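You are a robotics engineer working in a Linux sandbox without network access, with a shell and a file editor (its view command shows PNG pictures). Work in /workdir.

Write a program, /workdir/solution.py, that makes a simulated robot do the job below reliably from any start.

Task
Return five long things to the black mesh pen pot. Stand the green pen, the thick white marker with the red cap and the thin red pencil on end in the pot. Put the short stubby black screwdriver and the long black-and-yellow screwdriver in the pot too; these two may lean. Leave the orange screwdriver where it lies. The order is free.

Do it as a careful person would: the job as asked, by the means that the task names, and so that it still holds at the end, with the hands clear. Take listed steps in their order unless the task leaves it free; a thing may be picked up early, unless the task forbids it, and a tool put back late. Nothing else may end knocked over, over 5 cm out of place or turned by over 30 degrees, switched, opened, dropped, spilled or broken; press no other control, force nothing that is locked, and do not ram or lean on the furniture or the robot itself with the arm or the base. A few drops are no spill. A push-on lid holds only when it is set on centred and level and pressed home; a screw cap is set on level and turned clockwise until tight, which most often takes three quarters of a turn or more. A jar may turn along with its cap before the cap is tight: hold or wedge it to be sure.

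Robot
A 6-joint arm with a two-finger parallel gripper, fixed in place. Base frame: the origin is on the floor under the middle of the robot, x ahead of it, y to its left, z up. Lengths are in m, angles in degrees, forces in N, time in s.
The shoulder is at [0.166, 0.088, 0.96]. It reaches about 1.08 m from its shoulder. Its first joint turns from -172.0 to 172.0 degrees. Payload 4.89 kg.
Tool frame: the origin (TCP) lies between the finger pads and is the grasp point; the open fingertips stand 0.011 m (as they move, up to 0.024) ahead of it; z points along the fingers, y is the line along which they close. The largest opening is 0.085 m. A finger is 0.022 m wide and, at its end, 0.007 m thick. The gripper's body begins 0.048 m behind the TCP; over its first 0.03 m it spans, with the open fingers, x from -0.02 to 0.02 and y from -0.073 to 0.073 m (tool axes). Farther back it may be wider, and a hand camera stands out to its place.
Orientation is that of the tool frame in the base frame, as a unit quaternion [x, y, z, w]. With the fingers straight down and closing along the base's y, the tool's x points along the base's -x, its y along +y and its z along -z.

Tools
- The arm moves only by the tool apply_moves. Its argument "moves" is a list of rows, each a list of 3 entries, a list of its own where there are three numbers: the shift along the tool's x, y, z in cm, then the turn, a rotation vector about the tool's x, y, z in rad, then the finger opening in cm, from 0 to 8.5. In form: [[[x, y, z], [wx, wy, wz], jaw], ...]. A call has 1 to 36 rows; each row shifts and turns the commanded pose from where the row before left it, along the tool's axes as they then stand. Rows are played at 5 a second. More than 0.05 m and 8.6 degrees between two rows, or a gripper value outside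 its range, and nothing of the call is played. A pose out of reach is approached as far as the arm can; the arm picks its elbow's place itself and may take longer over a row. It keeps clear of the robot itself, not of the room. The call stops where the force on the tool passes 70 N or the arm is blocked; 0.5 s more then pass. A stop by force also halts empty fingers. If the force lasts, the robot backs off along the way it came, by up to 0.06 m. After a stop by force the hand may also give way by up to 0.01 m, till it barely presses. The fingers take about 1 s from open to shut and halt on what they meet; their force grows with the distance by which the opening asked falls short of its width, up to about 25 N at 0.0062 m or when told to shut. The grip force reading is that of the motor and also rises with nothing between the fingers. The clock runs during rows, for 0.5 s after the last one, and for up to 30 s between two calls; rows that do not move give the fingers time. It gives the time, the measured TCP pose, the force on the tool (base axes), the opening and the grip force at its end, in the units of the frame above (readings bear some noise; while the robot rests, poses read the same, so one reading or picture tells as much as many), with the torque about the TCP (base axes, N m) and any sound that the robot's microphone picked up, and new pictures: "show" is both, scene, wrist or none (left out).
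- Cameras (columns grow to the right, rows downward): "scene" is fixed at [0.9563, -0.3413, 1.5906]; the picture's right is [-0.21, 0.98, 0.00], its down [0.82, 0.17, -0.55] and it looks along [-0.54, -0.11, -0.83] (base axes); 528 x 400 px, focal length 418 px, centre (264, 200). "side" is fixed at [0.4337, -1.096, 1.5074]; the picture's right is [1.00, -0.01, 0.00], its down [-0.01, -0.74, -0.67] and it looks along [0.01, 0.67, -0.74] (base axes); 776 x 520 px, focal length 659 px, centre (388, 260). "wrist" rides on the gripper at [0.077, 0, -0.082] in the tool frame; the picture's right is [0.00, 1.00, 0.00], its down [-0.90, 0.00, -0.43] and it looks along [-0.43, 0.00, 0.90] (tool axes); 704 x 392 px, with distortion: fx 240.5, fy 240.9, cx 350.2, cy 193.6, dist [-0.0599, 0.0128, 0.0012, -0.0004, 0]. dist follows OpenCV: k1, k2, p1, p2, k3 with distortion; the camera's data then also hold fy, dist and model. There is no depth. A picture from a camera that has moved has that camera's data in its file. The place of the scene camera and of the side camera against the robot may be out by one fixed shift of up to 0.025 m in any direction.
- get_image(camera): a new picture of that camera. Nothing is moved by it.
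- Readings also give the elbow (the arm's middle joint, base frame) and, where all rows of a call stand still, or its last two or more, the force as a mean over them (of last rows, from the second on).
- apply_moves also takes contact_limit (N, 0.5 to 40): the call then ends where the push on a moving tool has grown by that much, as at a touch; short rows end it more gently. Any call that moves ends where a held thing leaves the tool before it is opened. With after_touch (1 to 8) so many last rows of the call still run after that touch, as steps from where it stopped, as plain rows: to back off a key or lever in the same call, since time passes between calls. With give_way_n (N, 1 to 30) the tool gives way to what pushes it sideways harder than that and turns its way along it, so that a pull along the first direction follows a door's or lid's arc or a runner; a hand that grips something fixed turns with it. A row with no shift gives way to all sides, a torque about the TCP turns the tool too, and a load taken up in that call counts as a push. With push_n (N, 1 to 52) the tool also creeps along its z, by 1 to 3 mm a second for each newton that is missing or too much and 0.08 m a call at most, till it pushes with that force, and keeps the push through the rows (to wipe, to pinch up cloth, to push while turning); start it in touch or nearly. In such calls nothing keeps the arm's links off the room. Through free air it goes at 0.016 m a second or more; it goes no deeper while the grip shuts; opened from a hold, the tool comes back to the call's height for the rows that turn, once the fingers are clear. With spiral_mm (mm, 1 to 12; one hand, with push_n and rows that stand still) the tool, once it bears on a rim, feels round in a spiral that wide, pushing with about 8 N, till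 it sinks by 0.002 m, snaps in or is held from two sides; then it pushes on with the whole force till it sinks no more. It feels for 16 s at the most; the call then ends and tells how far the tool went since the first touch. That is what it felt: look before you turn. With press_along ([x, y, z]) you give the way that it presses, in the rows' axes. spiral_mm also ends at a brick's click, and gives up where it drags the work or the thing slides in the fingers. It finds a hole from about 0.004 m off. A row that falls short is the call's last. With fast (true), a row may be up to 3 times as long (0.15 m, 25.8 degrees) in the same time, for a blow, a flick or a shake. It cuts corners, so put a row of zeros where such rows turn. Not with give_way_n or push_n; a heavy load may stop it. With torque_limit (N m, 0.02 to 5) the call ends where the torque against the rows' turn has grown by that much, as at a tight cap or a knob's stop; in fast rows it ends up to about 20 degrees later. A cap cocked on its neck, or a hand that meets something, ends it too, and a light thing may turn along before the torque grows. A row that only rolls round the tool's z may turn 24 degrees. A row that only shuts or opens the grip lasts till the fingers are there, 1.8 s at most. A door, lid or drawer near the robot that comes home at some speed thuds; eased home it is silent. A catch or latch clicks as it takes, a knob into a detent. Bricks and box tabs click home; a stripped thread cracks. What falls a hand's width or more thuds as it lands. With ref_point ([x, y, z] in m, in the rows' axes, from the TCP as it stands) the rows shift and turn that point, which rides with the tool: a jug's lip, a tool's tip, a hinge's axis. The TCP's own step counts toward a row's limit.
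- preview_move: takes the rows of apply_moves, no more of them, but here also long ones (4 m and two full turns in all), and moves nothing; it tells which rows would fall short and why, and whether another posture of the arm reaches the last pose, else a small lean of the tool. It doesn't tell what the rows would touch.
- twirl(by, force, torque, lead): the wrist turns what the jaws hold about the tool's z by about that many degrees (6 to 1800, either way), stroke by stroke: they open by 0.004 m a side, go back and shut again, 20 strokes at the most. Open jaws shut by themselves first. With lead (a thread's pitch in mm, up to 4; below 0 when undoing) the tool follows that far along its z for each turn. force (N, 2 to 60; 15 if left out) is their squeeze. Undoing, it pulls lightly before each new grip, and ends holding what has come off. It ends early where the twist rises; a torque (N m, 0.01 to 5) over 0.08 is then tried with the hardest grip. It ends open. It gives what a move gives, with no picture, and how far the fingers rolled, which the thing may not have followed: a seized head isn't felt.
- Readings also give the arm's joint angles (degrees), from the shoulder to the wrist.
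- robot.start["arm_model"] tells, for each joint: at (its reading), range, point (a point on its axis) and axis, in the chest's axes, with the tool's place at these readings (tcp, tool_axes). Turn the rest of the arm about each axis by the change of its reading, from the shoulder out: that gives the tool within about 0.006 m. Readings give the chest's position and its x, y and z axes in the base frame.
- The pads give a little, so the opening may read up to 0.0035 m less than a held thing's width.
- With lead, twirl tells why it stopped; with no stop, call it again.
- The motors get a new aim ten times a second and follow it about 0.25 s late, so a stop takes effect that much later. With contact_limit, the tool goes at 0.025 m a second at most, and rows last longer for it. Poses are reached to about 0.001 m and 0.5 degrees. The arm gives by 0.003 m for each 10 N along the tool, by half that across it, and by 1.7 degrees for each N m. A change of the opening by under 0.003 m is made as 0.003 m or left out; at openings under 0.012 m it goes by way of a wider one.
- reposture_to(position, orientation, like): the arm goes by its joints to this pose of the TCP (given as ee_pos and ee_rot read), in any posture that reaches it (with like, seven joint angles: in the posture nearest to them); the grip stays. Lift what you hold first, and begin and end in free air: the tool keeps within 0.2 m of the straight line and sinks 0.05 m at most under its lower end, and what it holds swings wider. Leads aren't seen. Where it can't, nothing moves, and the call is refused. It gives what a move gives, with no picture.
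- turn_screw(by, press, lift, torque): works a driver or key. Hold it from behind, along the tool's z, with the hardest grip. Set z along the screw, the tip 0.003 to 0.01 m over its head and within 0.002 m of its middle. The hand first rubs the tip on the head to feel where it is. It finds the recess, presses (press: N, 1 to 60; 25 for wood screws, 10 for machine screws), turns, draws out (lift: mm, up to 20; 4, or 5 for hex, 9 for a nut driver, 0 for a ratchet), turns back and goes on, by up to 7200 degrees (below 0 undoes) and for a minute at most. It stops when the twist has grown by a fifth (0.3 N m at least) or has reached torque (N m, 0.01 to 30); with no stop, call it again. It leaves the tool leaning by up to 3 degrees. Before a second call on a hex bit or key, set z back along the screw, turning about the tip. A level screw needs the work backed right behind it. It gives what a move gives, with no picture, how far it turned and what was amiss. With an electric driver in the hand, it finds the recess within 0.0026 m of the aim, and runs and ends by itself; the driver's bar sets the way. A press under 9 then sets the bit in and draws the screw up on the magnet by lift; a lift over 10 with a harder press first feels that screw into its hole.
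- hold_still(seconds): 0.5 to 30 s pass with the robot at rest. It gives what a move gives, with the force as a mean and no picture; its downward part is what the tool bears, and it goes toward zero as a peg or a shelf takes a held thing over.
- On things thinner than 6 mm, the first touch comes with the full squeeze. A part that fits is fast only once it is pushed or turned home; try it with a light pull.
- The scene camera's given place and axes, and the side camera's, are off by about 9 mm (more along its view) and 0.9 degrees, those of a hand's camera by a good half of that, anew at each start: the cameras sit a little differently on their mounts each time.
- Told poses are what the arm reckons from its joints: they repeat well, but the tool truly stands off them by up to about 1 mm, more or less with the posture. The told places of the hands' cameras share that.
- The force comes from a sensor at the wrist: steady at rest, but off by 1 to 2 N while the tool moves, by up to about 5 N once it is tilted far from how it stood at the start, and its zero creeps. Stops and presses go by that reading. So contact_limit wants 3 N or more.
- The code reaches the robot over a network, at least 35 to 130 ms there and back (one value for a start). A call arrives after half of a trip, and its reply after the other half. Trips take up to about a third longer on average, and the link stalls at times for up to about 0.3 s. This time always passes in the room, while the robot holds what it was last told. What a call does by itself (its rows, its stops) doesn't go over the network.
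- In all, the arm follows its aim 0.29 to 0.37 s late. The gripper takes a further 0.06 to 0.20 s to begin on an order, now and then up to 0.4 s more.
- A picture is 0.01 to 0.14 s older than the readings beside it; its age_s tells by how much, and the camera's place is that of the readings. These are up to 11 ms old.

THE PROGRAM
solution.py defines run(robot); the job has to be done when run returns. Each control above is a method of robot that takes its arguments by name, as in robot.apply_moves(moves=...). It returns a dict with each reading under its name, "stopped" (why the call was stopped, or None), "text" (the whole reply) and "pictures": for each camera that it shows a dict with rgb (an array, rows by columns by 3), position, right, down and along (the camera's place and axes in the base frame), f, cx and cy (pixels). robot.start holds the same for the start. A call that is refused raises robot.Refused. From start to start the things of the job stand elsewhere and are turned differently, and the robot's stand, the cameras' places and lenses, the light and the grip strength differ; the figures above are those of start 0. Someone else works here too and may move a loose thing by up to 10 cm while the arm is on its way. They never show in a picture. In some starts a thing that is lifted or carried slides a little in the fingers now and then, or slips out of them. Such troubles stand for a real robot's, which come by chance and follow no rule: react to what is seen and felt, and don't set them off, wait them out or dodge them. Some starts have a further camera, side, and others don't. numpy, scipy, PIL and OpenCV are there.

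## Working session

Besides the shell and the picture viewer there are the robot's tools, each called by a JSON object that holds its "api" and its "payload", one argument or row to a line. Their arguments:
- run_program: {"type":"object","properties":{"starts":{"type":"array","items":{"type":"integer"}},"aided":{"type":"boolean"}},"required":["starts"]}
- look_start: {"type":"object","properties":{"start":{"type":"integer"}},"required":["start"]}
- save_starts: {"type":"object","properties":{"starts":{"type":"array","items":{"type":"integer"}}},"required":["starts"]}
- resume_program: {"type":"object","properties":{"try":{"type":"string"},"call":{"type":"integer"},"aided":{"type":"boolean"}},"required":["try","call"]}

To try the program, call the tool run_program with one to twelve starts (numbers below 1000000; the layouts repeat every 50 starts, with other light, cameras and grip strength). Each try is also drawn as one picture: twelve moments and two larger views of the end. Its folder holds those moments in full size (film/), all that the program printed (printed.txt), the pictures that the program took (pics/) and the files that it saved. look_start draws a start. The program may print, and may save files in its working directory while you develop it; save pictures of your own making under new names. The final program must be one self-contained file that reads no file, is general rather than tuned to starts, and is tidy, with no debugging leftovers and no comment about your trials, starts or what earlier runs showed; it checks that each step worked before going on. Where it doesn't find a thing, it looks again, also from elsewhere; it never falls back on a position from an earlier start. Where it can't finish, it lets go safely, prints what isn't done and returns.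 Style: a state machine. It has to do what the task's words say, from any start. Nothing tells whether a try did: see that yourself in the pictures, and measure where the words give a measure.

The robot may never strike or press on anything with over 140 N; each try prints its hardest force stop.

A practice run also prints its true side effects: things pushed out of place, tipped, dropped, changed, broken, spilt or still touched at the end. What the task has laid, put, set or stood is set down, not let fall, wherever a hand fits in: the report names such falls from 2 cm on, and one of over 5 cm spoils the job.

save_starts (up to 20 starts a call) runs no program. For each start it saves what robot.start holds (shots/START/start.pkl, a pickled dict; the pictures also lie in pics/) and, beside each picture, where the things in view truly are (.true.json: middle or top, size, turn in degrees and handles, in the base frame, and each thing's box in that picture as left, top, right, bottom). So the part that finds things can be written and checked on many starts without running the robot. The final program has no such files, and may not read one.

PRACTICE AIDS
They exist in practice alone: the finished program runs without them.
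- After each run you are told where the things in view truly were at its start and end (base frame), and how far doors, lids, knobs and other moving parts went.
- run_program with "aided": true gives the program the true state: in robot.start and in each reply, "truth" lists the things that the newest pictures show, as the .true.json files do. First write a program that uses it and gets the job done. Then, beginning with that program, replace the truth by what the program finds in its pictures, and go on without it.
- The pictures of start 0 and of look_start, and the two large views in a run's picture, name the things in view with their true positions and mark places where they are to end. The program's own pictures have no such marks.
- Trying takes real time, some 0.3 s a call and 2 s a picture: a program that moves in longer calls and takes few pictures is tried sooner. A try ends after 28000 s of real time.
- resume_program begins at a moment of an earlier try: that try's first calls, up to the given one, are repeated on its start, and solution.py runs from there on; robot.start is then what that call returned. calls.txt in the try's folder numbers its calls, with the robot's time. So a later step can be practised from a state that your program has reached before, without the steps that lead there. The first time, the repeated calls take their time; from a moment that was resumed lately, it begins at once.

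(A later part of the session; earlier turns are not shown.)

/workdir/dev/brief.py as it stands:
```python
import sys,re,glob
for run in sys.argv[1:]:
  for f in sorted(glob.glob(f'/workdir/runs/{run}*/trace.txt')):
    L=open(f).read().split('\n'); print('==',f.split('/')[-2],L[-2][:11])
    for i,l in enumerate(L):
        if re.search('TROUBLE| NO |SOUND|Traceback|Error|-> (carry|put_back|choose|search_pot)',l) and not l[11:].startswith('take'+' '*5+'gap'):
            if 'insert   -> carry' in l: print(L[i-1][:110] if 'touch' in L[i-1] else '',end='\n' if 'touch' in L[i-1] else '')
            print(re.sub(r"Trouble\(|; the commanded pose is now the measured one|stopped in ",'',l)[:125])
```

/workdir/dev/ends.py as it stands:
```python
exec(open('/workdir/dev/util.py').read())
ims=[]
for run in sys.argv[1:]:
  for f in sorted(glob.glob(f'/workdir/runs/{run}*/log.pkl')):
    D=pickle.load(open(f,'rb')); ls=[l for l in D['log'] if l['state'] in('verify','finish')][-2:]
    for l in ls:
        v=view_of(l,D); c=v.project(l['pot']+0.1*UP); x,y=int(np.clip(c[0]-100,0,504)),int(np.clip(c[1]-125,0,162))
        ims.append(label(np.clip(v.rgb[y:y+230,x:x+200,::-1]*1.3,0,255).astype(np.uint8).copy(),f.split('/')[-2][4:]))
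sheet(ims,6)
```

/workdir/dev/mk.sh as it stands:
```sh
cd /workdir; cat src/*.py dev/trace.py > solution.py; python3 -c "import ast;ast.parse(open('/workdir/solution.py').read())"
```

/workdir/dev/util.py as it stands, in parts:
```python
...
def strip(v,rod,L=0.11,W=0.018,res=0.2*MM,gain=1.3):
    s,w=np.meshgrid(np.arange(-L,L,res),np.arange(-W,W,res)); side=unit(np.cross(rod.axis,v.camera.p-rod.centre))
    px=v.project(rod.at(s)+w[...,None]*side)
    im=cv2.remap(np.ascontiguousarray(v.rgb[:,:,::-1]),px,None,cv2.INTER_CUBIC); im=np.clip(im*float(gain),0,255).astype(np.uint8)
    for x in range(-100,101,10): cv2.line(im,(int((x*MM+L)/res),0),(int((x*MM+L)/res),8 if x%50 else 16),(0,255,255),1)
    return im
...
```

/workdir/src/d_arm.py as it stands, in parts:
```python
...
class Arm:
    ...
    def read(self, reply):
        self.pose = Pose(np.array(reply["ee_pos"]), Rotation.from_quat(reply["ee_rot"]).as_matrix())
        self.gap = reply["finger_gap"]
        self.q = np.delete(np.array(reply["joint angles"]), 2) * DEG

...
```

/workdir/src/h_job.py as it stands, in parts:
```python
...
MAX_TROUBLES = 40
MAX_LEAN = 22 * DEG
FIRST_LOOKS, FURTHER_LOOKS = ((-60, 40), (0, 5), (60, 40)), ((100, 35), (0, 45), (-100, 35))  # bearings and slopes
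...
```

```bash
cd /workdir && python3 dev/brief.py 020_start55 020_start56 020_start57 | cut -c1-130; grep "verify  " runs/020_start55/trace.txt | grep -v locate_pot | tail -14 | cut -c1-110; python3 dev/ends.py 020
```

```text
== 020_start55  325   674 
  56   124 insert   TROUBLE stub 'the fingers are empty') gap 0.0 at [ 0.342 -0.719  0.851]
  75   156 search   locate stub NO [0.57, 0.57, 0.53]
  89   186 search   locate stub NO [0.52, 0.37, 0.3]
 107   224 search   locate stub NO [0.47, 0.46, 0.36]
 212   436 insert   TROUBLE drvr 'the fingers are empty') gap 0.0 at [ 0.334 -0.67   0.933]
 233   474 search   locate drvr NO [0.17, 0.15, 0.15]
 247   502 search   locate drvr NO [0.21, 0.17, 0.16]
 265   534 search   locate drvr NO [0.17, 0.15, 0.14]
 265   534 straighten TROUBLE mark 'there is no way to take the marker where it stands') gap 50.5 at [ 0.719 -0.689  0.967]
 295   602 straighten TROUBLE mark 'there is no way to take the marker where it stands') gap 18.6 at [ 0.4   -0.706  1.019]
 325   674 straighten TROUBLE mark 'there is no way to take the marker where it stands') gap 17.5 at [ 0.4   -0.705  1.019]
 325   674 straighten TROUBLE mark 'there is no way to take the marker where it stands') gap 17.5 at [ 0.4   -0.705  1.019]
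 325   674 straighten TROUBLE mark 'there is no way to take the marker where it stands') gap 17.5 at [ 0.4   -0.705  1.019]
 325   674 straighten TROUBLE mark 'there is no way to take the marker where it stands') gap 17.5 at [ 0.4   -0.705  1.019]
 325   674 straighten TROUBLE mark 'there is no way to take the marker where it stands') gap 17.5 at [ 0.4   -0.705  1.019]
== 020_start56  309   607 
  56   119 insert   TROUBLE stub 'the fingers are empty') gap 0.0 at [ 0.397 -0.766  0.852]
  69   140 search   locate stub NO [0.5, 0.47, 0.36]
  83   170 search   locate stub NO [0.52, 0.46, 0.38]
 101   209 search   locate stub NO [0.47, 0.47, 0.43]
 148   311 insert   TROUBLE pen 'the fingers are empty') gap 0.0 at [ 0.404 -0.718  0.885]
 169   343 search   locate pen NO [0.24, 0.22, 0.11]
 173   350 search   locate pen NO [0.25, 0.25, 0.23]
 187   377 search   locate pen NO [0.24, 0.22, 0.21]
 205   410 search   locate pen NO [0.2, 0.16, 0.15]
 275   548 insert   TROUBLE drvr "the long screwdriver didn't get to the bottom of the pot") gap 33.5 at [ 0.408 -0.756  0.96
 283   564 insert   TROUBLE drvr "the long screwdriver didn't get to the bottom of the pot") gap 33.5 at [ 0.383 -0.757  0.98
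== 020_start57  293   542 
  67   133 insert   TROUBLE mark 'the fingers are empty') gap 0.0 at [ 0.365 -0.802  0.888]
  88   159 search   locate mark NO [0.35, 0.33, 0.25]
  92   167 search   locate mark NO [0.51, 0.5, 0.34]
 106   194 search   locate mark NO [0.29, 0.22, 0.2]
 124   226 search   locate mark NO [0.23, 0.22, 0.22]
 166   309 insert   TROUBLE pen 'the fingers are empty') gap 0.0 at [ 0.364 -0.771  0.885]
 181   331 search   locate pen NO [0.26, 0.22, 0.21]
 185   338 search   locate pen NO [0.21, 0.2, 0.2]
 199   365 search   locate pen NO [0.19, 0.15, 0.14]
 217   397 search   locate pen NO [0.19, 0.18, 0.16]
 227   416 take     TROUBLE pncl 'the fingers missed the pencil') gap 0.0 at [ 0.299 -0.505  0.776]
 227   461 verify     mark 0.64 lean 28 az -16 err -1 1 1 yaw 3 true 25
 227   461 verify     pen 0.48 lean 30 az -44 err -0 -2 2 yaw 2 true 24
 227   461 verify     pncl 0.52 lean 24 az -16 err -0 -0 -0 yaw 0 true 21
 227   461 verify     drvr 0.43 lean 32 az -30 err -0 2 -2 yaw 1 true 33
 295   602 verify     stub 0.32 lean 20 az -73 err -0 2 0 yaw 16 true 10
 295   602 verify     mark 0.66 lean 28 az -18 err 0 1 2 yaw 1 true 25
 295   602 verify     pncl 0.54 lean 23 az -16 err 0 -0 -0 yaw 1 true 21
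 295   602 verify     drvr 0.45 lean 31 az -30 err 0 2 -3 yaw 1 true 33
 295   602 verify     pen 0.45 lean 6 az -171 err 2 -1 -2 yaw 1 true 6
 325   674 verify     stub 0.32 lean 20 az -73 err -0 2 -0 yaw 16 true 10
 325   674 verify     mark 0.71 lean 27 az -26 err 1 1 2 yaw 1 true 25
 325   674 verify     drvr 0.41 lean 31 az -30 err -0 1 -3 yaw 1 true 34
 325   674 verify     pen 0.34 lean 7 az 175 err 3 -0 -2 yaw 2 true 7
 325   674 verify     pncl 0.57 lean 6 az 154 err 1 1 -1 yaw -3 true 2
```

View /workdir/dev/a.png

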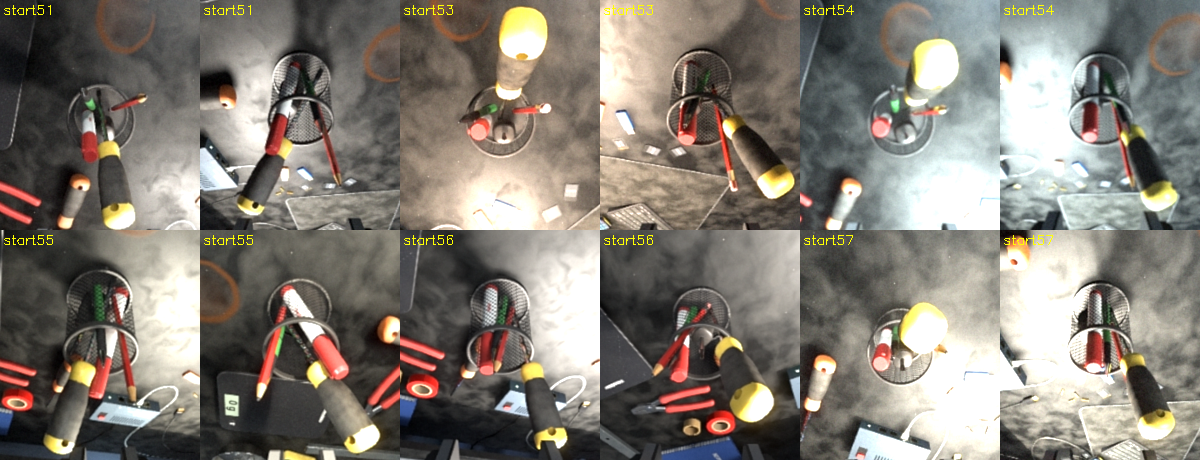

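```bash
cd /workdir && awk '$1>=217 && $1<=245' runs/020_start57/trace.txt | cut -c1-120; sed -i 's/^DROPS=2/DROPS=0/' dev/trace.py; sh dev/mk.sh
```

```text
 217   397 search   locate pen NO [0.19, 0.18, 0.16]
 219   403 approach locate pncl 0.76 [ 0.361 -0.529] err 3 1 0 yaw 0
 222   408 approach locate pncl 0.80 [ 0.361 -0.529] err 2 1 0 yaw 0
 223   409 approach pncl end -1 slant 45 potting 1 -> take
 225   414 take       touch dz -1.6 F [1.1, -2.7, 0.9]
 227   416 take     TROUBLE pncl Trouble('the fingers missed the pencil') gap 0.0 at [ 0.299 -0.505  0.776]
 235   427 search   locate pncl 0.72 [ 0.397 -0.57 ] err 1 1 0 yaw 0
 237   434 approach locate pncl 0.77 [ 0.397 -0.569] err 2 1 0 yaw 0
 240   438 approach locate pncl 0.83 [ 0.397 -0.569] err 2 1 0 yaw 0
 241   439 approach pncl end -1 slant 45 potting 1 -> take
 243   444 take       touch dz -1.5 F [1.4, -3.1, 1.5]
```

{"api": "run_program", "payload": {
  "starts": [58,59,60,61,62,63,64,65,66,67],
  "aided": true
}}

```text
start 58: the program ran to its end; ended at 461 s after 242 calls; force stops 0; side effects: none; picture: runs/021_start58/film.png
truly, at the start (base frame, m): pen middle [0.697, -0.464, 0.755], turned 164.0 degrees; pen pot middle [0.383, -0.779, 0.799], turned 113.0 degrees; marker pen middle [0.492, -0.497, 0.759], turned -32.0 degrees; pencil middle [0.586, -0.38, 0.754], turned -80.0 degrees; stubby screwdriver middle [0.132, -0.48, 0.766], turned 145.0 degrees; flat screwdriver middle [0.329, -0.606, 0.765], turned -110.0 degrees
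truly, at the end (base frame, m): pen middle [0.362, -0.764, 0.823], turned 140.0 degrees; pen pot middle [0.383, -0.78, 0.799], turned 113.0 degrees; marker pen middle [0.367, -0.794, 0.821], turned -78.0 degrees; pencil middle [0.407, -0.761, 0.839], turned 33.0 degrees; stubby screwdriver middle [0.394, -0.792, 0.801], turned 121.0 degrees; flat screwdriver middle [0.385, -0.74, 0.857], turned -96.0 degrees; blue backup stick middle [0.537, -0.775, 0.754], turned -70.0 degrees; orange rescue stick middle [0.527, -0.822, 0.754], turned -105.0 degrees; memory card middle [0.598, -0.678, 0.751], turned -140.0 degrees; memory card middle [0.604, -0.728, 0.751], turned 162.0 degrees; spare drive middle [0.6, -0.788, 0.751], turned -156.0 degrees; white data plug at the switch middle [0.465, -0.926, 0.765], turned 180.0 degrees; brass spacer middle [0.593, -0.847, 0.753], turned -75.0 degrees; brass spacer middle [0.578, -0.875, 0.753], turned -118.0 degrees; brass spacer middle [0.615, -0.832, 0.753], turned -20.0 degrees; cross screwdriver middle [0.288, -0.935, 0.765], turned -94.0 degrees
truly, parts that move: left arrow key slides from 0 (shut) to 2 (open) mm: -0 at the start, -0 to -0 on the way, -0 at the end; down arrow key slides from 0 (shut) to 2 (open) mm: -0 at the start, -0 to -0 on the way, -0 at the end; right arrow key slides from 0 (shut) to 2 (open) mm: -0 at the start, -0 to -0 on the way, -0 at the end; right Ctrl key slides from 0 (shut) to 2 (open) mm: -0 at the start, -0 to -0 on the way, -0 at the end; Alt Gr key slides from 0 (shut) to 2 (open) mm: -0 at the start, -0 to -0 on the way, -0 at the end; up arrow key slides from 0 (shut) to 2 (open) mm: -0 at the start, -0 to -0 on the way, -0 at the end; Slash key slides from 0 (shut) to 2 (open) mm: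 -0 at the start, -0 to -0 on the way, -0 at the end; full stop key slides from 0 (shut) to 2 (open) mm: -0 at the start, -0 to -0 on the way, -0 at the end
take: stopped in row 5: the held thing left the tool; the commanded pose is now the measured one
take: stopped in row 6: the held thing left the tool; the commanded pose is now the measured one
take: stopped in row 4: the held thing left the tool; the commanded pose is now the measured one

start 59: the program ran to its end; ended at 329 s after 171 calls; force stops 0; side effects: none; picture: runs/021_start59/film.png
truly, at the start (base frame, m): pen middle [0.388, 0.862, 0.755], turned 37.0 degrees; pen pot middle [0.661, 0.477, 0.799], turned -29.0 degrees; marker pen middle [0.412, 0.653, 0.759], turned -104.0 degrees; pencil middle [0.292, 0.461, 0.754], turned 1.0 degrees; stubby screwdriver middle [0.646, 0.606, 0.766], turned 162.0 degrees; flat screwdriver middle [0.605, 0.363, 0.765], turned -5.0 degrees
truly, at the end (base frame, m): pen middle [0.648, 0.456, 0.824], turned 69.0 degrees; pen pot middle [0.662, 0.478, 0.799], turned -29.0 degrees; marker pen middle [0.675, 0.463, 0.821], turned 35.0 degrees; pencil middle [0.634, 0.493, 0.839], turned 153.0 degrees; stubby screwdriver middle [0.671, 0.491, 0.801], turned -135.0 degrees; flat screwdriver middle [0.625, 0.467, 0.857], turned 13.0 degrees; parts scale middle [0.67, 0.19, 0.759], turned -90.0 degrees; cross screwdriver middle [0.885, 0.388, 0.765], turned -4.0 degrees; pliers middle [0.852, 0.251, 0.758], turned -102.0 degrees; parts scale tare button middle [0.584, 0.135, 0.769], slid to -0.0 (shut 0.0, open 0.002); blue backup stick middle [0.725, 0.637, 0.754], turned 20.0 degrees; orange rescue stick middle [0.772, 0.627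, 0.754], turned -15.0 degrees; red power slider middle [0.94, 0.5, 0.783], slid to 0.011 (shut 0.0, open 0.011); white data plug at the switch middle [0.876, 0.565, 0.765], turned -90.0 degrees; network switch middle [0.923, 0.55, 0.765], turned -90.0 degrees; insulating tape middle [0.965, 0.315, 0.759], turned -90.0 degrees
truly, parts that move: Alt Gr key slides from 0 (shut) to 2 (open) mm: -0 at the start, -0 to -0 on the way, -0 at the end; left arrow key slides from 0 (shut) to 2 (open) mm: -0 at the start, -0 to -0 on the way, -0 at the end; right Ctrl key slides from 0 (shut) to 2 (open) mm: -0 at the start, -0 to -0 on the way, -0 at the end; space bar slides from 0 (shut) to 2 (open) mm: -0 at the start, -0 to -0 on the way, -0 at the end; down arrow key slides from 0 (shut) to 2 (open) mm: -0 at the start, -0 to -0 on the way, -0 at the end; right arrow key slides from 0 (shut) to 2 (open) mm: -0 at the start, -0 to -0 on the way, -0 at the end; up arrow key slides from 0 (shut) to 2 (open) mm: -0 at the start, -0 to -0 on the way, -0 at the end; Alt key slides from 0 (shut) to 2 (open) mm: -0 at the start, -0 to -0 on the way, -0 at the end

start 60: the program ran to its end; ended at 322 s after 171 calls; force stops 0; side effects: none; picture: runs/021_start60/film.png
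truly, at the start (base frame, m): pen middle [0.33, 0.794, 0.755], turned -67.0 degrees; pen pot middle [0.78, 0.486, 0.799], turned -39.0 degrees; marker pen middle [0.266, 0.663, 0.759], turned -35.0 degrees; pencil middle [0.569, 0.566, 0.754], turned 113.0 degrees; stubby screwdriver middle [0.434, 0.486, 0.766], turned 12.0 degrees; flat screwdriver middle [0.535, 0.35, 0.765], turned -90.0 degrees; parts scale tare button middle [0.584, 0.135, 0.769], slid to -0.0 (shut 0.0, open 0.002); parts scale middle [0.67, 0.19, 0.759], turned -90.0 degrees
truly, at the end (base frame, m): pen middle [0.765, 0.464, 0.824], turned -132.0 degrees; pen pot middle [0.781, 0.487, 0.799], turned -38.0 degrees; marker pen middle [0.79, 0.466, 0.821], turned 30.0 degrees; pencil middle [0.754, 0.5, 0.839], turned 159.0 degrees; stubby screwdriver middle [0.793, 0.498, 0.801], turned -139.0 degrees; flat screwdriver middle [0.745, 0.471, 0.858], turned 12.0 degrees; blue backup stick middle [0.725, 0.637, 0.754], turned 20.0 degrees; orange rescue stick middle [0.772, 0.627, 0.754], turned -15.0 degrees; white data plug at the switch middle [0.876, 0.565, 0.765], turned -90.0 degrees; cross screwdriver middle [0.885, 0.388, 0.765], turned -4.0 degrees; red power slider middle [0.94, 0.5, 0.783], slid to 0.011 (shut 0.0, open 0.011); spare drive middle [0.738, 0.7, 0.751], turned -66.0 degrees; memory card middle [0.678, 0.704, 0.751], turned -108.0 degrees; network switch middle [0.923, 0.55, 0.765], turned -90.0 degrees; brass spacer middle [0.797, 0.693, 0.753], turned 15.0 degrees; brass spacer middle [0.825, 0.678, 0.753], turned -28.0 degrees
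truly, parts that move: parts scale tare button slides from 0 (shut) to 2 (open) mm: -0 at the start, -0 to -0 on the way, -0 at the end; down arrow key slides from 0 (shut) to 2 (open) mm: -0 at the start, -0 to -0 on the way, -0 at the end; right arrow key slides from 0 (shut) to 2 (open) mm: -0 at the start, -0 to -0 on the way, -0 at the end; left arrow key slides from 0 (shut) to 2 (open) mm: -0 at the start, -0 to -0 on the way, -0 at the end; right Ctrl key slides from 0 (shut) to 2 (open) mm: -0 at the start, -0 to -0 on the way, -0 at the end; up arrow key slides from 0 (shut) to 2 (open) mm: -0 at the start, -0 to -0 on the way, -0 at the end; Alt Gr key slides from 0 (shut) to 2 (open) mm: -0 at the start, -0 to -0 on the way, -0 at the end; right Shift key slides from 0 (shut) to 2 (open) mm: -0 at the start, -0 to -0 on the way, -0 at the end

start 61: the program ran to its end; ended at 349 s after 183 calls; force stops 0; side effects: none; picture: runs/021_start61/film.png
truly, at the start (base frame, m): pen middle [0.726, -0.361, 0.755], turned -21.0 degrees; pen pot middle [0.425, -0.751, 0.799], turned 96.0 degrees; marker pen middle [0.496, -0.77, 0.759], turned 92.0 degrees; pencil middle [0.64, -0.469, 0.754], turned 32.0 degrees; stubby screwdriver middle [0.403, -0.349, 0.766], turned 143.0 degrees; flat screwdriver middle [0.269, -0.633, 0.765], turned 95.0 degrees
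truly, at the end (base frame, m): pen middle [0.406, -0.732, 0.819], turned -84.0 degrees; pen pot middle [0.422, -0.747, 0.799], turned 94.0 degrees; marker pen middle [0.398, -0.761, 0.822], turned -2.0 degrees; pencil middle [0.448, -0.729, 0.839], turned 20.0 degrees; stubby screwdriver middle [0.431, -0.758, 0.801], turned 120.0 degrees; flat screwdriver middle [0.406, -0.727, 0.859], turned -36.0 degrees; cross screwdriver middle [0.338, -0.935, 0.765], turned -94.0 degrees; parts scale middle [0.14, -0.72, 0.759], turned 180.0 degrees; pliers middle [0.201, -0.902, 0.758], turned 168.0 degrees; red power slider middle [0.45, -0.99, 0.783], slid to 0.011 (shut 0.0, open 0.011); white data plug at the switch middle [0.515, -0.926, 0.765], turned -180.0 degrees; parts scale tare button middle [0.085, -0.634, 0.769], slid to -0.0 (shut 0.0, open 0.002); orange rescue stick middle [0.577, -0.822, 0.754], turned -105.0 degrees; blue backup stick middle [0.587, -0.775, 0.754], turned -70.0 degrees; insulating tape middle [0.265, -1.015, 0.759], turned 180.0 degrees; network switch middle [0.5, -0.973, 0.765], turned -180.0 degrees
truly, parts that move: right arrow key slides from 0 (shut) to 2 (open) mm: -0 at the start, -0 to -0 on the way, -0 at the end; down arrow key slides from 0 (shut) to 2 (open) mm: -0 at the start, -0 to -0 on the way, -0 at the end; up arrow key slides from 0 (shut) to 2 (open) mm: -0 at the start, -0 to -0 on the way, -0 at the end; left arrow key slides from 0 (shut) to 2 (open) mm: -0 at the start, -0 to -0 on the way, -0 at the end; right Ctrl key slides from 0 (shut) to 2 (open) mm: -0 at the start, -0 to -0 on the way, -0 at the end; Alt Gr key slides from 0 (shut) to 2 (open) mm: -0 at the start, -0 to -0 on the way, -0 at the end; parts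 scale tare button slides from 0 (shut) to 2 (open) mm: -0 at the start, -0 to -0 on the way, -0 at the end; red power slider slides from 0 (shut) to 11 (open) mm: 11 at the start, 11 to 11 on the way, 11 at the end

start 62: the program ran to its end; ended at 459 s after 239 calls; force stops 0; side effects: none; picture: runs/021_start62/film.png
truly, at the start (base frame, m): pen middle [0.717, -0.295, 0.755], turned -9.0 degrees; pen pot middle [0.451, -0.735, 0.799], turned 178.0 degrees; marker pen middle [0.775, -0.484, 0.759], turned 1.0 degrees; pencil middle [0.591, -0.41, 0.754], turned -46.0 degrees; stubby screwdriver middle [0.377, -0.483, 0.766], turned -179.0 degrees; flat screwdriver middle [0.25, -0.585, 0.765], turned -180.0 degrees; parts scale tare button middle [0.035, -0.634, 0.769], slid to -0.0 (shut 0.0, open 0.002); nut middle [-0.098, -0.648, 0.768], turned -180.0 degrees; parts scale middle [0.09, -0.72, 0.759], turned 180.0 degrees; steel parts dish middle [-0.12, -0.66, 0.771], turned 180.0 degrees; nut middle [-0.124, -0.68, 0.768], turned -155.0 degrees
truly, at the end (base frame, m): pen middle [0.433, -0.723, 0.822], turned -41.0 degrees; pen pot middle [0.451, -0.735, 0.799], turned 178.0 degrees; marker pen middle [0.431, -0.742, 0.821], turned 80.0 degrees; pencil middle [0.467, -0.709, 0.839], turned 69.0 degrees; stubby screwdriver middle [0.459, -0.752, 0.801], turned -141.0 degrees; flat screwdriver middle [0.434, -0.7, 0.858], turned -72.0 degrees; blue backup stick middle [0.537, -0.775, 0.754], turned -70.0 degrees; orange rescue stick middle [0.527, -0.822, 0.754], turned -105.0 degrees; cross screwdriver middle [0.288, -0.935, 0.765], turned -94.0 degrees; white data plug at the switch middle [0.465, -0.926, 0.765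], turned -180.0 degrees; red power slider middle [0.4, -0.99, 0.783], slid to 0.011 (shut 0.0, open 0.011); network switch middle [0.45, -0.973, 0.765], turned -180.0 degrees; pliers middle [0.151, -0.902, 0.758], turned 168.0 degrees; memory card middle [0.598, -0.678, 0.751], turned -140.0 degrees; memory card middle [0.604, -0.728, 0.751], turned 162.0 degrees; spare drive middle [0.6, -0.788, 0.751], turned -156.0 degrees
truly, parts that move: parts scale tare button slides from 0 (shut) to 2 (open) mm: -0 at the start, -0 to -0 on the way, -0 at the end; left arrow key slides from 0 (shut) to 2 (open) mm: -0 at the start, -0 to -0 on the way, -0 at the end; Alt Gr key slides from 0 (shut) to 2 (open) mm: -0 at the start, -0 to -0 on the way, -0 at the end; right Ctrl key slides from 0 (shut) to 2 (open) mm: -0 at the start, -0 to -0 on the way, -0 at the end; down arrow key slides from 0 (shut) to 2 (open) mm: -0 at the start, -0 to -0 on the way, -0 at the end; right arrow key slides from 0 (shut) to 2 (open) mm: -0 at the start, -0 to -0 on the way, -0 at the end; space bar slides from 0 (shut) to 2 (open) mm: -0 at the start, -0 to -0 on the way, -0 at the end; up arrow key slides from 0 (shut) to 2 (open) mm: -0 at the start, -0 to -0 on the way, -0 at the end
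take: stopped in row 5: the held thing left the tool; the commanded pose is now the measured one
carry: stopped in row 14: the held thing left the tool; the commanded pose is now the measured one
lay: stopped in row 9: the held thing left the tool; the commanded pose is now the measured one
take: stopped in row 5: the held thing left the tool; the commanded pose is now the measured one

start 63: the program ran to its end; ended at 454 s after 219 calls; force stops 0; side effects: none; picture: runs/021_start63/film.png
truly, at the start (base frame, m): pen middle [0.608, -0.471, 0.755], turned 44.0 degrees; pen pot middle [0.294, -0.763, 0.799], turned -12.0 degrees; marker pen middle [0.781, -0.496, 0.759], turned 142.0 degrees; pencil middle [0.339, -0.476, 0.754], turned 178.0 degrees; stubby screwdriver middle [0.46, -0.405, 0.766], turned 103.0 degrees; flat screwdriver middle [0.422, -0.779, 0.765], turned 91.0 degrees
truly, at the end (base frame, m): pen middle [0.273, -0.745, 0.824], turned 147.0 degrees; pen pot middle [0.295, -0.764, 0.799], turned -12.0 degrees; marker pen middle [0.276, -0.772, 0.821], turned -75.0 degrees; pencil middle [0.319, -0.744, 0.839], turned -144.0 degrees; stubby screwdriver middle [0.305, -0.776, 0.801], turned 116.0 degrees; flat screwdriver middle [0.292, -0.725, 0.853], turned -80.0 degrees; parts scale middle [0.14, -0.77, 0.759], turned 180.0 degrees; parts scale tare button middle [0.085, -0.684, 0.769], slid to -0.0 (shut 0.0, open 0.002); pliers middle [0.201, -0.952, 0.758], turned 168.0 degrees; nut middle [-0.048, -0.698, 0.768], turned -180.0 degrees; nut middle [-0.074, -0.73, 0.768], turned -155.0 degrees; cross screwdriver middle [0.338, -0.985, 0.765], turned -94.0 degrees; steel parts dish middle [-0.07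, -0.71, 0.771], turned 180.0 degrees; nut middle [-0.092, -0.694, 0.768], turned -130.0 degrees; sponge middle [-0.085, -0.85, 0.766]; empty tape core middle [0.2, -1.05, 0.759], turned 180.0 degrees
truly, parts that move: right arrow key slides from 0 (shut) to 2 (open) mm: -0 at the start, -0 to -0 on the way, -0 at the end; down arrow key slides from 0 (shut) to 2 (open) mm: -0 at the start, -0 to -0 on the way, -0 at the end; left arrow key slides from 0 (shut) to 2 (open) mm: -0 at the start, -0 to -0 on the way, -0 at the end; up arrow key slides from 0 (shut) to 2 (open) mm: -0 at the start, -0 to -0 on the way, -0 at the end; right Ctrl key slides from 0 (shut) to 2 (open) mm: -0 at the start, -0 to -0 on the way, -0 at the end; right Shift key slides from 0 (shut) to 2 (open) mm: -0 at the start, -0 to -0 on the way, -0 at the end; Alt Gr key slides from 0 (shut) to 2 (open) mm: -0 at the start, -0 to -0 on the way, -0 at the end; space bar slides from 0 (shut) to 2 (open) mm: -0 at the start, -0 to -0 on the way, -0 at the end

start 64: the program ran to its end; ended at 417 s after 223 calls; force stops 0; side effects: none; picture: runs/021_start64/film.png
truly, at the start (base frame, m): pen middle [0.404, 0.791, 0.755], turned -34.0 degrees; pen pot middle [0.703, 0.34, 0.799], turned 1.0 degrees; marker pen middle [0.338, 0.617, 0.759], turned -102.0 degrees; pencil middle [0.435, 0.445, 0.754], turned 124.0 degrees; stubby screwdriver middle [0.307, 0.334, 0.766], turned -139.0 degrees; flat screwdriver middle [0.535, 0.3, 0.765], turned -90.0 degrees
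truly, at the end (base frame, m): pen middle [0.685, 0.321, 0.824], turned -136.0 degrees; pen pot middle [0.703, 0.34, 0.799], turned 1.0 degrees; marker pen middle [0.711, 0.322, 0.821], turned 24.0 degrees; pencil middle [0.68, 0.361, 0.84], turned 129.0 degrees; stubby screwdriver middle [0.714, 0.351, 0.801], turned -142.0 degrees; flat screwdriver middle [0.663, 0.338, 0.853], turned 6.0 degrees; parts scale middle [0.67, 0.14, 0.759], turned -90.0 degrees; pliers middle [0.852, 0.201, 0.758], turned -102.0 degrees; parts scale tare button middle [0.584, 0.085, 0.769], slid to -0.0 (shut 0.0, open 0.002); cross screwdriver middle [0.885, 0.338, 0.765], turned -4.0 degrees; empty tape core middle [0.95, 0.2, 0.759], turned -90.0 degrees; insulating tape middle [0.965, 0.265, 0.759], turned -90.0 degrees; red power slider middle [0.94, 0.45, 0.783], slid to 0.011 (shut 0.0, open 0.011); bolt middle [1.101, 0.333, 1.008], turned -95.0 degrees; white data plug at the switch middle [0.876, 0.515, 0.765], turned -90.0 degrees; steel parts dish middle [0.61, -0.07, 0.771], turned -90.0 degrees
truly, parts that move: left arrow key slides from 0 (shut) to 2 (open) mm: -0 at the start, -0 to -0 on the way, -0 at the end; down arrow key slides from 0 (shut) to 2 (open) mm: -0 at the start, -0 to -0 on the way, -0 at the end; Alt Gr key slides from 0 (shut) to 2 (open) mm: -0 at the start, -0 to -0 on the way, -0 at the end; right Ctrl key slides from 0 (shut) to 2 (open) mm: -0 at the start, -0 to -0 on the way, -0 at the end; right arrow key slides from 0 (shut) to 2 (open) mm: -0 at the start, -0 to -0 on the way, -0 at the end; space bar slides from 0 (shut) to 2 (open) mm: -0 at the start, -0 to -0 on the way, -0 at the end; up arrow key slides from 0 (shut) to 2 (open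) mm: -0 at the start, -0 to -0 on the way, -0 at the end; parts scale tare button slides from 0 (shut) to 2 (open) mm: -0 at the start, -0 to -0 on the way, -0 at the end
take: stopped in row 4: the held thing left the tool; the commanded pose is now the measured one
take: stopped in row 6: the held thing left the tool; the commanded pose is now the measured one

start 65: the program ran to its end; ended at 371 s after 183 calls; force stops 0; side effects: none; picture: runs/021_start65/film.png
truly, at the start (base frame, m): pen middle [0.441, 0.879, 0.755], turned 107.0 degrees; pen pot middle [0.667, 0.249, 0.799], turned 72.0 degrees; marker pen middle [0.459, 0.647, 0.759], turned 99.0 degrees; pencil middle [0.4, 0.373, 0.754], turned 84.0 degrees; stubby screwdriver middle [0.398, 0.151, 0.766], turned 169.0 degrees; flat screwdriver middle [0.535, 0.25, 0.765], turned -90.0 degrees; parts scale tare button middle [0.584, 0.035, 0.769], slid to -0.0 (shut 0.0, open 0.002); nut middle [0.598, -0.098, 0.768], turned -90.0 degrees; nut middle [0.63, -0.124, 0.768], turned -65.0 degrees; nut middle [0.594, -0.142, 0.768], turned -40.0 degrees; steel parts dish middle [0.61, -0.12, 0.771], turned -90.0 degrees; parts scale middle [0.67, 0.09, 0.759], turned -90.0 degrees; sponge middle [0.75, -0.135, 0.766]
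truly, at the end (base frame, m): pen middle [0.647, 0.231, 0.824], turned 44.0 degrees; pen pot middle [0.667, 0.249, 0.799], turned 72.0 degrees; marker pen middle [0.676, 0.227, 0.821], turned 19.0 degrees; pencil middle [0.643, 0.268, 0.839], turned 145.0 degrees; stubby screwdriver middle [0.681, 0.258, 0.801], turned -151.0 degrees; flat screwdriver middle [0.629, 0.242, 0.858], turned -4.0 degrees; parts scale middle [0.67, 0.09, 0.759], turned -90.0 degrees; parts scale tare button middle [0.584, 0.035, 0.769], slid to -0.0 (shut 0.0, open 0.002); pliers middle [0.852, 0.151, 0.758], turned -102.0 degrees; nut middle [0.598, -0.098, 0.768], turned -90.0 degrees; cross screwdriver middle [0.885, 0.288, 0.765], turned -4.0 degrees; nut middle [0.63, -0.124, 0.768], turned -65.0 degrees; steel parts dish middle [0.61, -0.12, 0.771], turned -90.0 degrees; nut middle [0.594, -0.142, 0.768], turned -40.0 degrees; empty tape core middle [0.95, 0.15, 0.759], turned -90.0 degrees; sponge middle [0.75, -0.135, 0.766]
truly, parts that move: parts scale tare button slides from 0 (shut) to 2 (open) mm: -0 at the start, -0 to -0 on the way, -0 at the end; Alt Gr key slides from 0 (shut) to 2 (open) mm: -0 at the start, -0 to -0 on the way, -0 at the end; left arrow key slides from 0 (shut) to 2 (open) mm: -0 at the start, -0 to -0 on the way, -0 at the end; right Ctrl key slides from 0 (shut) to 2 (open) mm: -0 at the start, -0 to -0 on the way, -0 at the end; down arrow key slides from 0 (shut) to 2 (open) mm: -0 at the start, -0 to -0 on the way, -0 at the end; space bar slides from 0 (shut) to 2 (open) mm: -0 at the start, -0 to -0 on the way, -0 at the end; right arrow key slides from 0 (shut) to 2 (open) mm: -0 at the start, -0 to -0 on the way, -0 at the end; up arrow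 key slides from 0 (shut) to 2 (open) mm: -0 at the start, -0 to -0 on the way, -0 at the end

start 66: the program ran to its end; ended at 489 s after 249 calls; force stops 0; side effects: none; picture: runs/021_start66/film.png
truly, at the start (base frame, m): pen middle [0.706, -0.362, 0.755], turned -157.0 degrees; pen pot middle [0.272, -0.719, 0.799], turned 99.0 degrees; marker pen middle [0.735, -0.46, 0.759], turned -144.0 degrees; pencil middle [0.465, -0.479, 0.754], turned 9.0 degrees; stubby screwdriver middle [0.512, -0.384, 0.766], turned 85.0 degrees; flat screwdriver middle [0.345, -0.634, 0.765], turned 1.0 degrees
truly, at the end (base frame, m): pen middle [0.258, -0.698, 0.824], turned 118.0 degrees; pen pot middle [0.273, -0.72, 0.799], turned 100.0 degrees; marker pen middle [0.253, -0.728, 0.821], turned -77.0 degrees; pencil middle [0.297, -0.7, 0.839], turned 42.0 degrees; stubby screwdriver middle [0.281, -0.734, 0.801], turned 115.0 degrees; flat screwdriver middle [0.273, -0.681, 0.857], turned -96.0 degrees; parts scale middle [0.09, -0.72, 0.759], turned 180.0 degrees; parts scale tare button middle [0.035, -0.634, 0.769], slid to -0.0 (shut 0.0, open 0.002); pliers middle [0.15, -0.902, 0.758], turned 168.0 degrees; cross screwdriver middle [0.288, -0.935, 0.765], turned -94.0 degrees; steel parts dish middle [-0.12, -0.66, 0.771], turned 180.0 degrees; empty tape core middle [0.15, -1.0, 0.759], turned 180.0 degrees
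truly, parts that move: left arrow key slides from 0 (shut) to 2 (open) mm: -0 at the start, -0 to -0 on the way, -0 at the end; down arrow key slides from 0 (shut) to 2 (open) mm: -0 at the start, -0 to -0 on the way, -0 at the end; right arrow key slides from 0 (shut) to 2 (open) mm: -0 at the start, -0 to -0 on the way, -0 at the end; right Ctrl key slides from 0 (shut) to 2 (open) mm: -0 at the start, -0 to -0 on the way, -0 at the end; Alt Gr key slides from 0 (shut) to 2 (open) mm: -0 at the start, -0 to -0 on the way, -0 at the end; up arrow key slides from 0 (shut) to 2 (open) mm: -0 at the start, -0 to -0 on the way, -0 at the end; Slash key slides from 0 (shut) to 2 (open) mm: -0 at the start, -0 to -0 on the way, -0 at the end; full stop key slides from 0 (shut) to 2 (open) mm: -0 at the start, -0 to -0 on the way, -0 at the end
insert: stopped in row 3: the held thing left the tool; the commanded pose is now the measured one

start 67: the program ran to its end; ended at 340 s after 183 calls; force stops 0; side effects: none; picture: runs/021_start67/film.png
truly, at the start (base frame, m): pen middle [0.68, -0.512, 0.755], turned 131.0 degrees; pen pot middle [0.281, -0.801, 0.799], turned 42.0 degrees; marker pen middle [0.524, -0.52, 0.759], turned -140.0 degrees; pencil middle [0.373, -0.379, 0.754], turned 136.0 degrees; stubby screwdriver middle [0.328, -0.552, 0.766], turned -44.0 degrees; flat screwdriver middle [0.467, -0.655, 0.765], turned -171.0 degrees
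truly, at the end (base frame, m): pen middle [0.264, -0.779, 0.824], turned 119.0 degrees; pen pot middle [0.281, -0.801, 0.799], turned 42.0 degrees; marker pen middle [0.261, -0.807, 0.821], turned -78.0 degrees; pencil middle [0.305, -0.781, 0.839], turned -143.0 degrees; stubby screwdriver middle [0.288, -0.815, 0.801], turned 112.0 degrees; flat screwdriver middle [0.283, -0.762, 0.858], turned -107.0 degrees; parts scale middle [0.09, -0.77, 0.759], turned 180.0 degrees; parts scale tare button middle [0.035, -0.684, 0.769], slid to -0.0 (shut 0.0, open 0.002); pliers middle [0.15, -0.952, 0.758], turned 168.0 degrees; cross screwdriver middle [0.288, -0.985, 0.765], turned -94.0 degrees; empty tape core middle [0.15, -1.05, 0.759], turned 180.0 degrees; insulating tape middle [0.215, -1.065, 0.759], turned 180.0 degrees; nut middle [-0.098, -0.698, 0.768], turned 180.0 degrees; nut middle [-0.124, -0.73, 0.768], turned -155.0 degrees; steel parts dish middle [-0.12, -0.71, 0.771], turned 180.0 degrees; red power slider middle [0.4, -1.04, 0.783], slid to 0.011 (shut 0.0, open 0.011)
truly, parts that move: left arrow key slides from 0 (shut) to 2 (open) mm: -0 at the start, -0 to -0 on the way, -0 at the end; Alt Gr key slides from 0 (shut) to 2 (open) mm: -0 at the start, -0 to -0 on the way, -0 at the end; right Ctrl key slides from 0 (shut) to 2 (open) mm: -0 at the start, -0 to -0 on the way, -0 at the end; down arrow key slides from 0 (shut) to 2 (open) mm: -0 at the start, -0 to -0 on the way, -0 at the end; right arrow key slides from 0 (shut) to 2 (open) mm: -0 at the start, -0 to -0 on the way, -0 at the end; space bar slides from 0 (shut) to 2 (open) mm: -0 at the start, -0 to -0 on the way, -0 at the end; up arrow key slides from 0 (shut) to 2 (open) mm: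 -0 at the start, -0 to -0 on the way, -0 at the end; Comma key slides from 0 (shut) to 2 (open) mm: -0 at the start, -0 to -0 on the way, -0 at the end
```

```bash
cd /workdir && cat > dev/leans.py <<'E'
import re,glob,sys
for p in sys.argv[1:]:
  for f in sorted(glob.glob(f'/workdir/runs/{p}*/trace.txt')):
    T=open(f).read(); last={}
    for m in re.finditer(r'verify +(\w+) (-?[\d.]+) lean (\d+) .*true (\d+)',T): last[m[1]]=(m[2],m[3],m[4])
    print(f.split('/')[-2],' '.join('%s %2s/%2s'%(k,last[k][1],last[k][2]) for k in('mark','pen','pncl','drvr') if k in last),'regrips',len(re.findall('straighten (slant|TROUBLE)',T)),'unsure',len(re.findall(r'search +locate \w+ NO',T)))
E
python3 dev/leans.py 017 018 021; python3 dev/brief.py 021_start66 021_start61| cut -c1-130; grep "verify  " runs/021_start61/trace.txt | grep " pen " | cut -c1-100
```

```text
017_start18 mark  1/ 0 pen  8/ 6 pncl  6/ 1 drvr 13/ 9 regrips 0 unsure 0
017_start23 mark  1/ 0 pncl 15/13 drvr 22/20 regrips 0 unsure 9
017_start24 mark  1/ 0 pen 21/20 pncl 10/ 6 drvr 15/ 7 regrips 0 unsure 0
017_start25 mark  1/ 0 pen 12/ 8 pncl 10/ 6 drvr 22/18 regrips 0 unsure 0
017_start26 mark  1/ 0 pen 10/ 8 pncl  9/ 6 drvr 13/10 regrips 0 unsure 0
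017_start27 mark  1/ 0 pen 10/ 8 pncl 33/29 drvr 13/10 regrips 1 unsure 1
017_start28 mark  1/ 0 pen 34/ 6 pncl 10/ 6 drvr 21/19 regrips 8 unsure 0
017_start29 mark  6/ 0 pen 13/12 pncl 10/ 6 drvr 14/12 regrips 0 unsure 0
017_start30 mark  5/ 0 pen  6/ 8 pncl 12/ 8 drvr 15/12 regrips 0 unsure 0
017_start31 mark  1/ 0 pen 13/ 2 pncl 10/ 6 drvr 12/10 regrips 0 unsure 0
017_start32 mark  1/ 0 pen  9/ 9 pncl 20/16 drvr 13/13 regrips 0 unsure 0
017_start33 mark 22/ 7 pen 18/18 pncl 14/14 drvr 17/10 regrips 1 unsure 0
018_start23 mark  1/ 0 pen 14/22 pncl  6/ 0 drvr 13/ 9 regrips 1 unsure 0
018_start27 mark  2/ 0 pen 13/11 pncl  9/ 6 drvr 12/ 8 regrips 0 unsure 0
018_start34 mark  6/ 0 pen  9/ 6 pncl  7/ 9 drvr 20/19 regrips 0 unsure 0
018_start35 mark  2/ 0 pen 13/ 9 pncl 11/ 9 drvr 14/12 regrips 0 unsure 0
018_start36 mark  1/ 0 pen 13/11 pncl 11/ 9 drvr 13/ 9 regrips 0 unsure 0
018_start37 mark  1/ 0 pen 14/ 2 pncl 10/ 6 drvr 10/ 7 regrips 0 unsure 0
018_start38 mark  1/ 0 pen 10/ 9 pncl  9/ 6 drvr 15/10 regrips 0 unsure 0
018_start39 mark  1/ 0 pen 11/10 pncl 10/ 6 drvr 13/ 9 regrips 0 unsure 0
021_start58 mark  1/ 0 pen 17/11 pncl  9/ 6 drvr 15/11 regrips 0 unsure 0
021_start59 mark  0/ 0 pen  8/ 6 pncl  9/ 6 drvr 13/11 regrips 0 unsure 0
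021_start60 mark  1/ 0 pen 11/ 9 pncl 11/ 6 drvr 14/ 9 regrips 0 unsure 0
021_start61 mark  6/ 0 pen 22/22 pncl 11/ 9 drvr 11/ 6 regrips 0 unsure 0
021_start62 mark  6/ 0 pen 16/18 pncl  5/ 9 drvr 14/ 9 regrips 0 unsure 0
021_start63 mark  1/ 0 pen 10/ 7 pncl  8/ 6 drvr 21/17 regrips 0 unsure 0
021_start64 mark  4/ 0 pen 14/11 pncl  8/ 6 drvr 20/17 regrips 0 unsure 0
021_start65 mark  1/ 0 pen  9/ 7 pncl 11/ 6 drvr 13/ 9 regrips 0 unsure 0
021_start66 mark  2/ 0 pen 12/11 pncl 10/ 6 drvr 15/12 regrips 1 unsure 4
021_start67 mark  1/ 0 pen  9/ 9 pncl  9/ 5 drvr 13/ 9 regrips 0 unsure 0
== 021_start66  249   489 
 122   236 insert   TROUBLE pncl 'row 3: the held thing left the tool') gap 0.0 at [ 0.284 -0.689  1.035]
 142   272 search   locate pncl NO [0.3, 0.29, 0.25]
 146   279 search   locate pncl NO [0.32, 0.3, 0.26]
 160   307 search   locate pncl NO [0.43, 0.39, 0.3]
 178   341 search   locate pncl NO [0.29, 0.26, 0.19]
== 021_start61  183   348 
 125   240 verify     pen 0.48 lean 8 az 175 err -2 -3 -0 yaw 1 true 8
 154   292 verify     pen 0.48 lean 12 az -140 err 4 10 10 yaw 46 true 8
 183   348 verify     pen 0.45 lean 22 az 169 err -2 -3 1 yaw 1 true 22
```

```bash
cd /workdir && sed -i 's/^MAX_LEAN = 22 \* DEG/MAX_LEAN = 20 * DEG/' src/h_job.py && cat > dev/lint.py <<'E'
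import ast,re,glob,collections
src=''.join(open(f).read() for f in sorted(glob.glob('/workdir/src/*.py'))); tree=ast.parse(src)
for i,l in enumerate(src.split('\n'),1):
    if len(l)>120 or l!=l.rstrip(): print('long',i,len(l),l.strip()[:70])
uses=collections.Counter(); defs=[]
for n in ast.walk(tree):
    if isinstance(n,ast.Name): 
        if isinstance(n.ctx,ast.Load): uses[n.id]+=1
    elif isinstance(n,ast.Attribute):
        if isinstance(n.ctx,ast.Load): uses[n.attr]+=1
        else: defs.append(n.attr)
    elif isinstance(n,(ast.FunctionDef,ast.ClassDef)): defs.append(n.name)
    elif isinstance(n,ast.alias): defs.append(n.asname or n.name)
for n in tree.body:
    if isinstance(n,ast.Assign): defs+=[x.id for t in n.targets for x in ast.walk(t) if isinstance(x,ast.Name)]
print('unused',sorted({d for d in defs if not uses[d]}))
for f in ast.walk(tree):
    if isinstance(f,ast.FunctionDef):
        ld={n.id for n in ast.walk(f) if isinstance(n,ast.Name) and isinstance(n.ctx,ast.Load)}
        st={n.id for n in ast.walk(f) if isinstance(n,ast.Name) and isinstance(n.ctx,ast.Store)}|{a.arg for a in f.args.args}
        if st-ld-{'_','self'}: print('local',f.name,st-ld-{'_','self'})
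print(len(src.split('\n')),'lines')
E
python3 dev/lint.py; python3 -m pyflakes --version 2>&1 | head -1
```

```text
long 422 122 total = total + both * np.where(self.signed, change, 1.5 * (abs(change
long 1122 124 hand_room = [place_spheres(hand_spheres(gap + 0.008), pose) for pose i
unused ['__init__']
1625 lines
python3.13: No module named pyflakes
```

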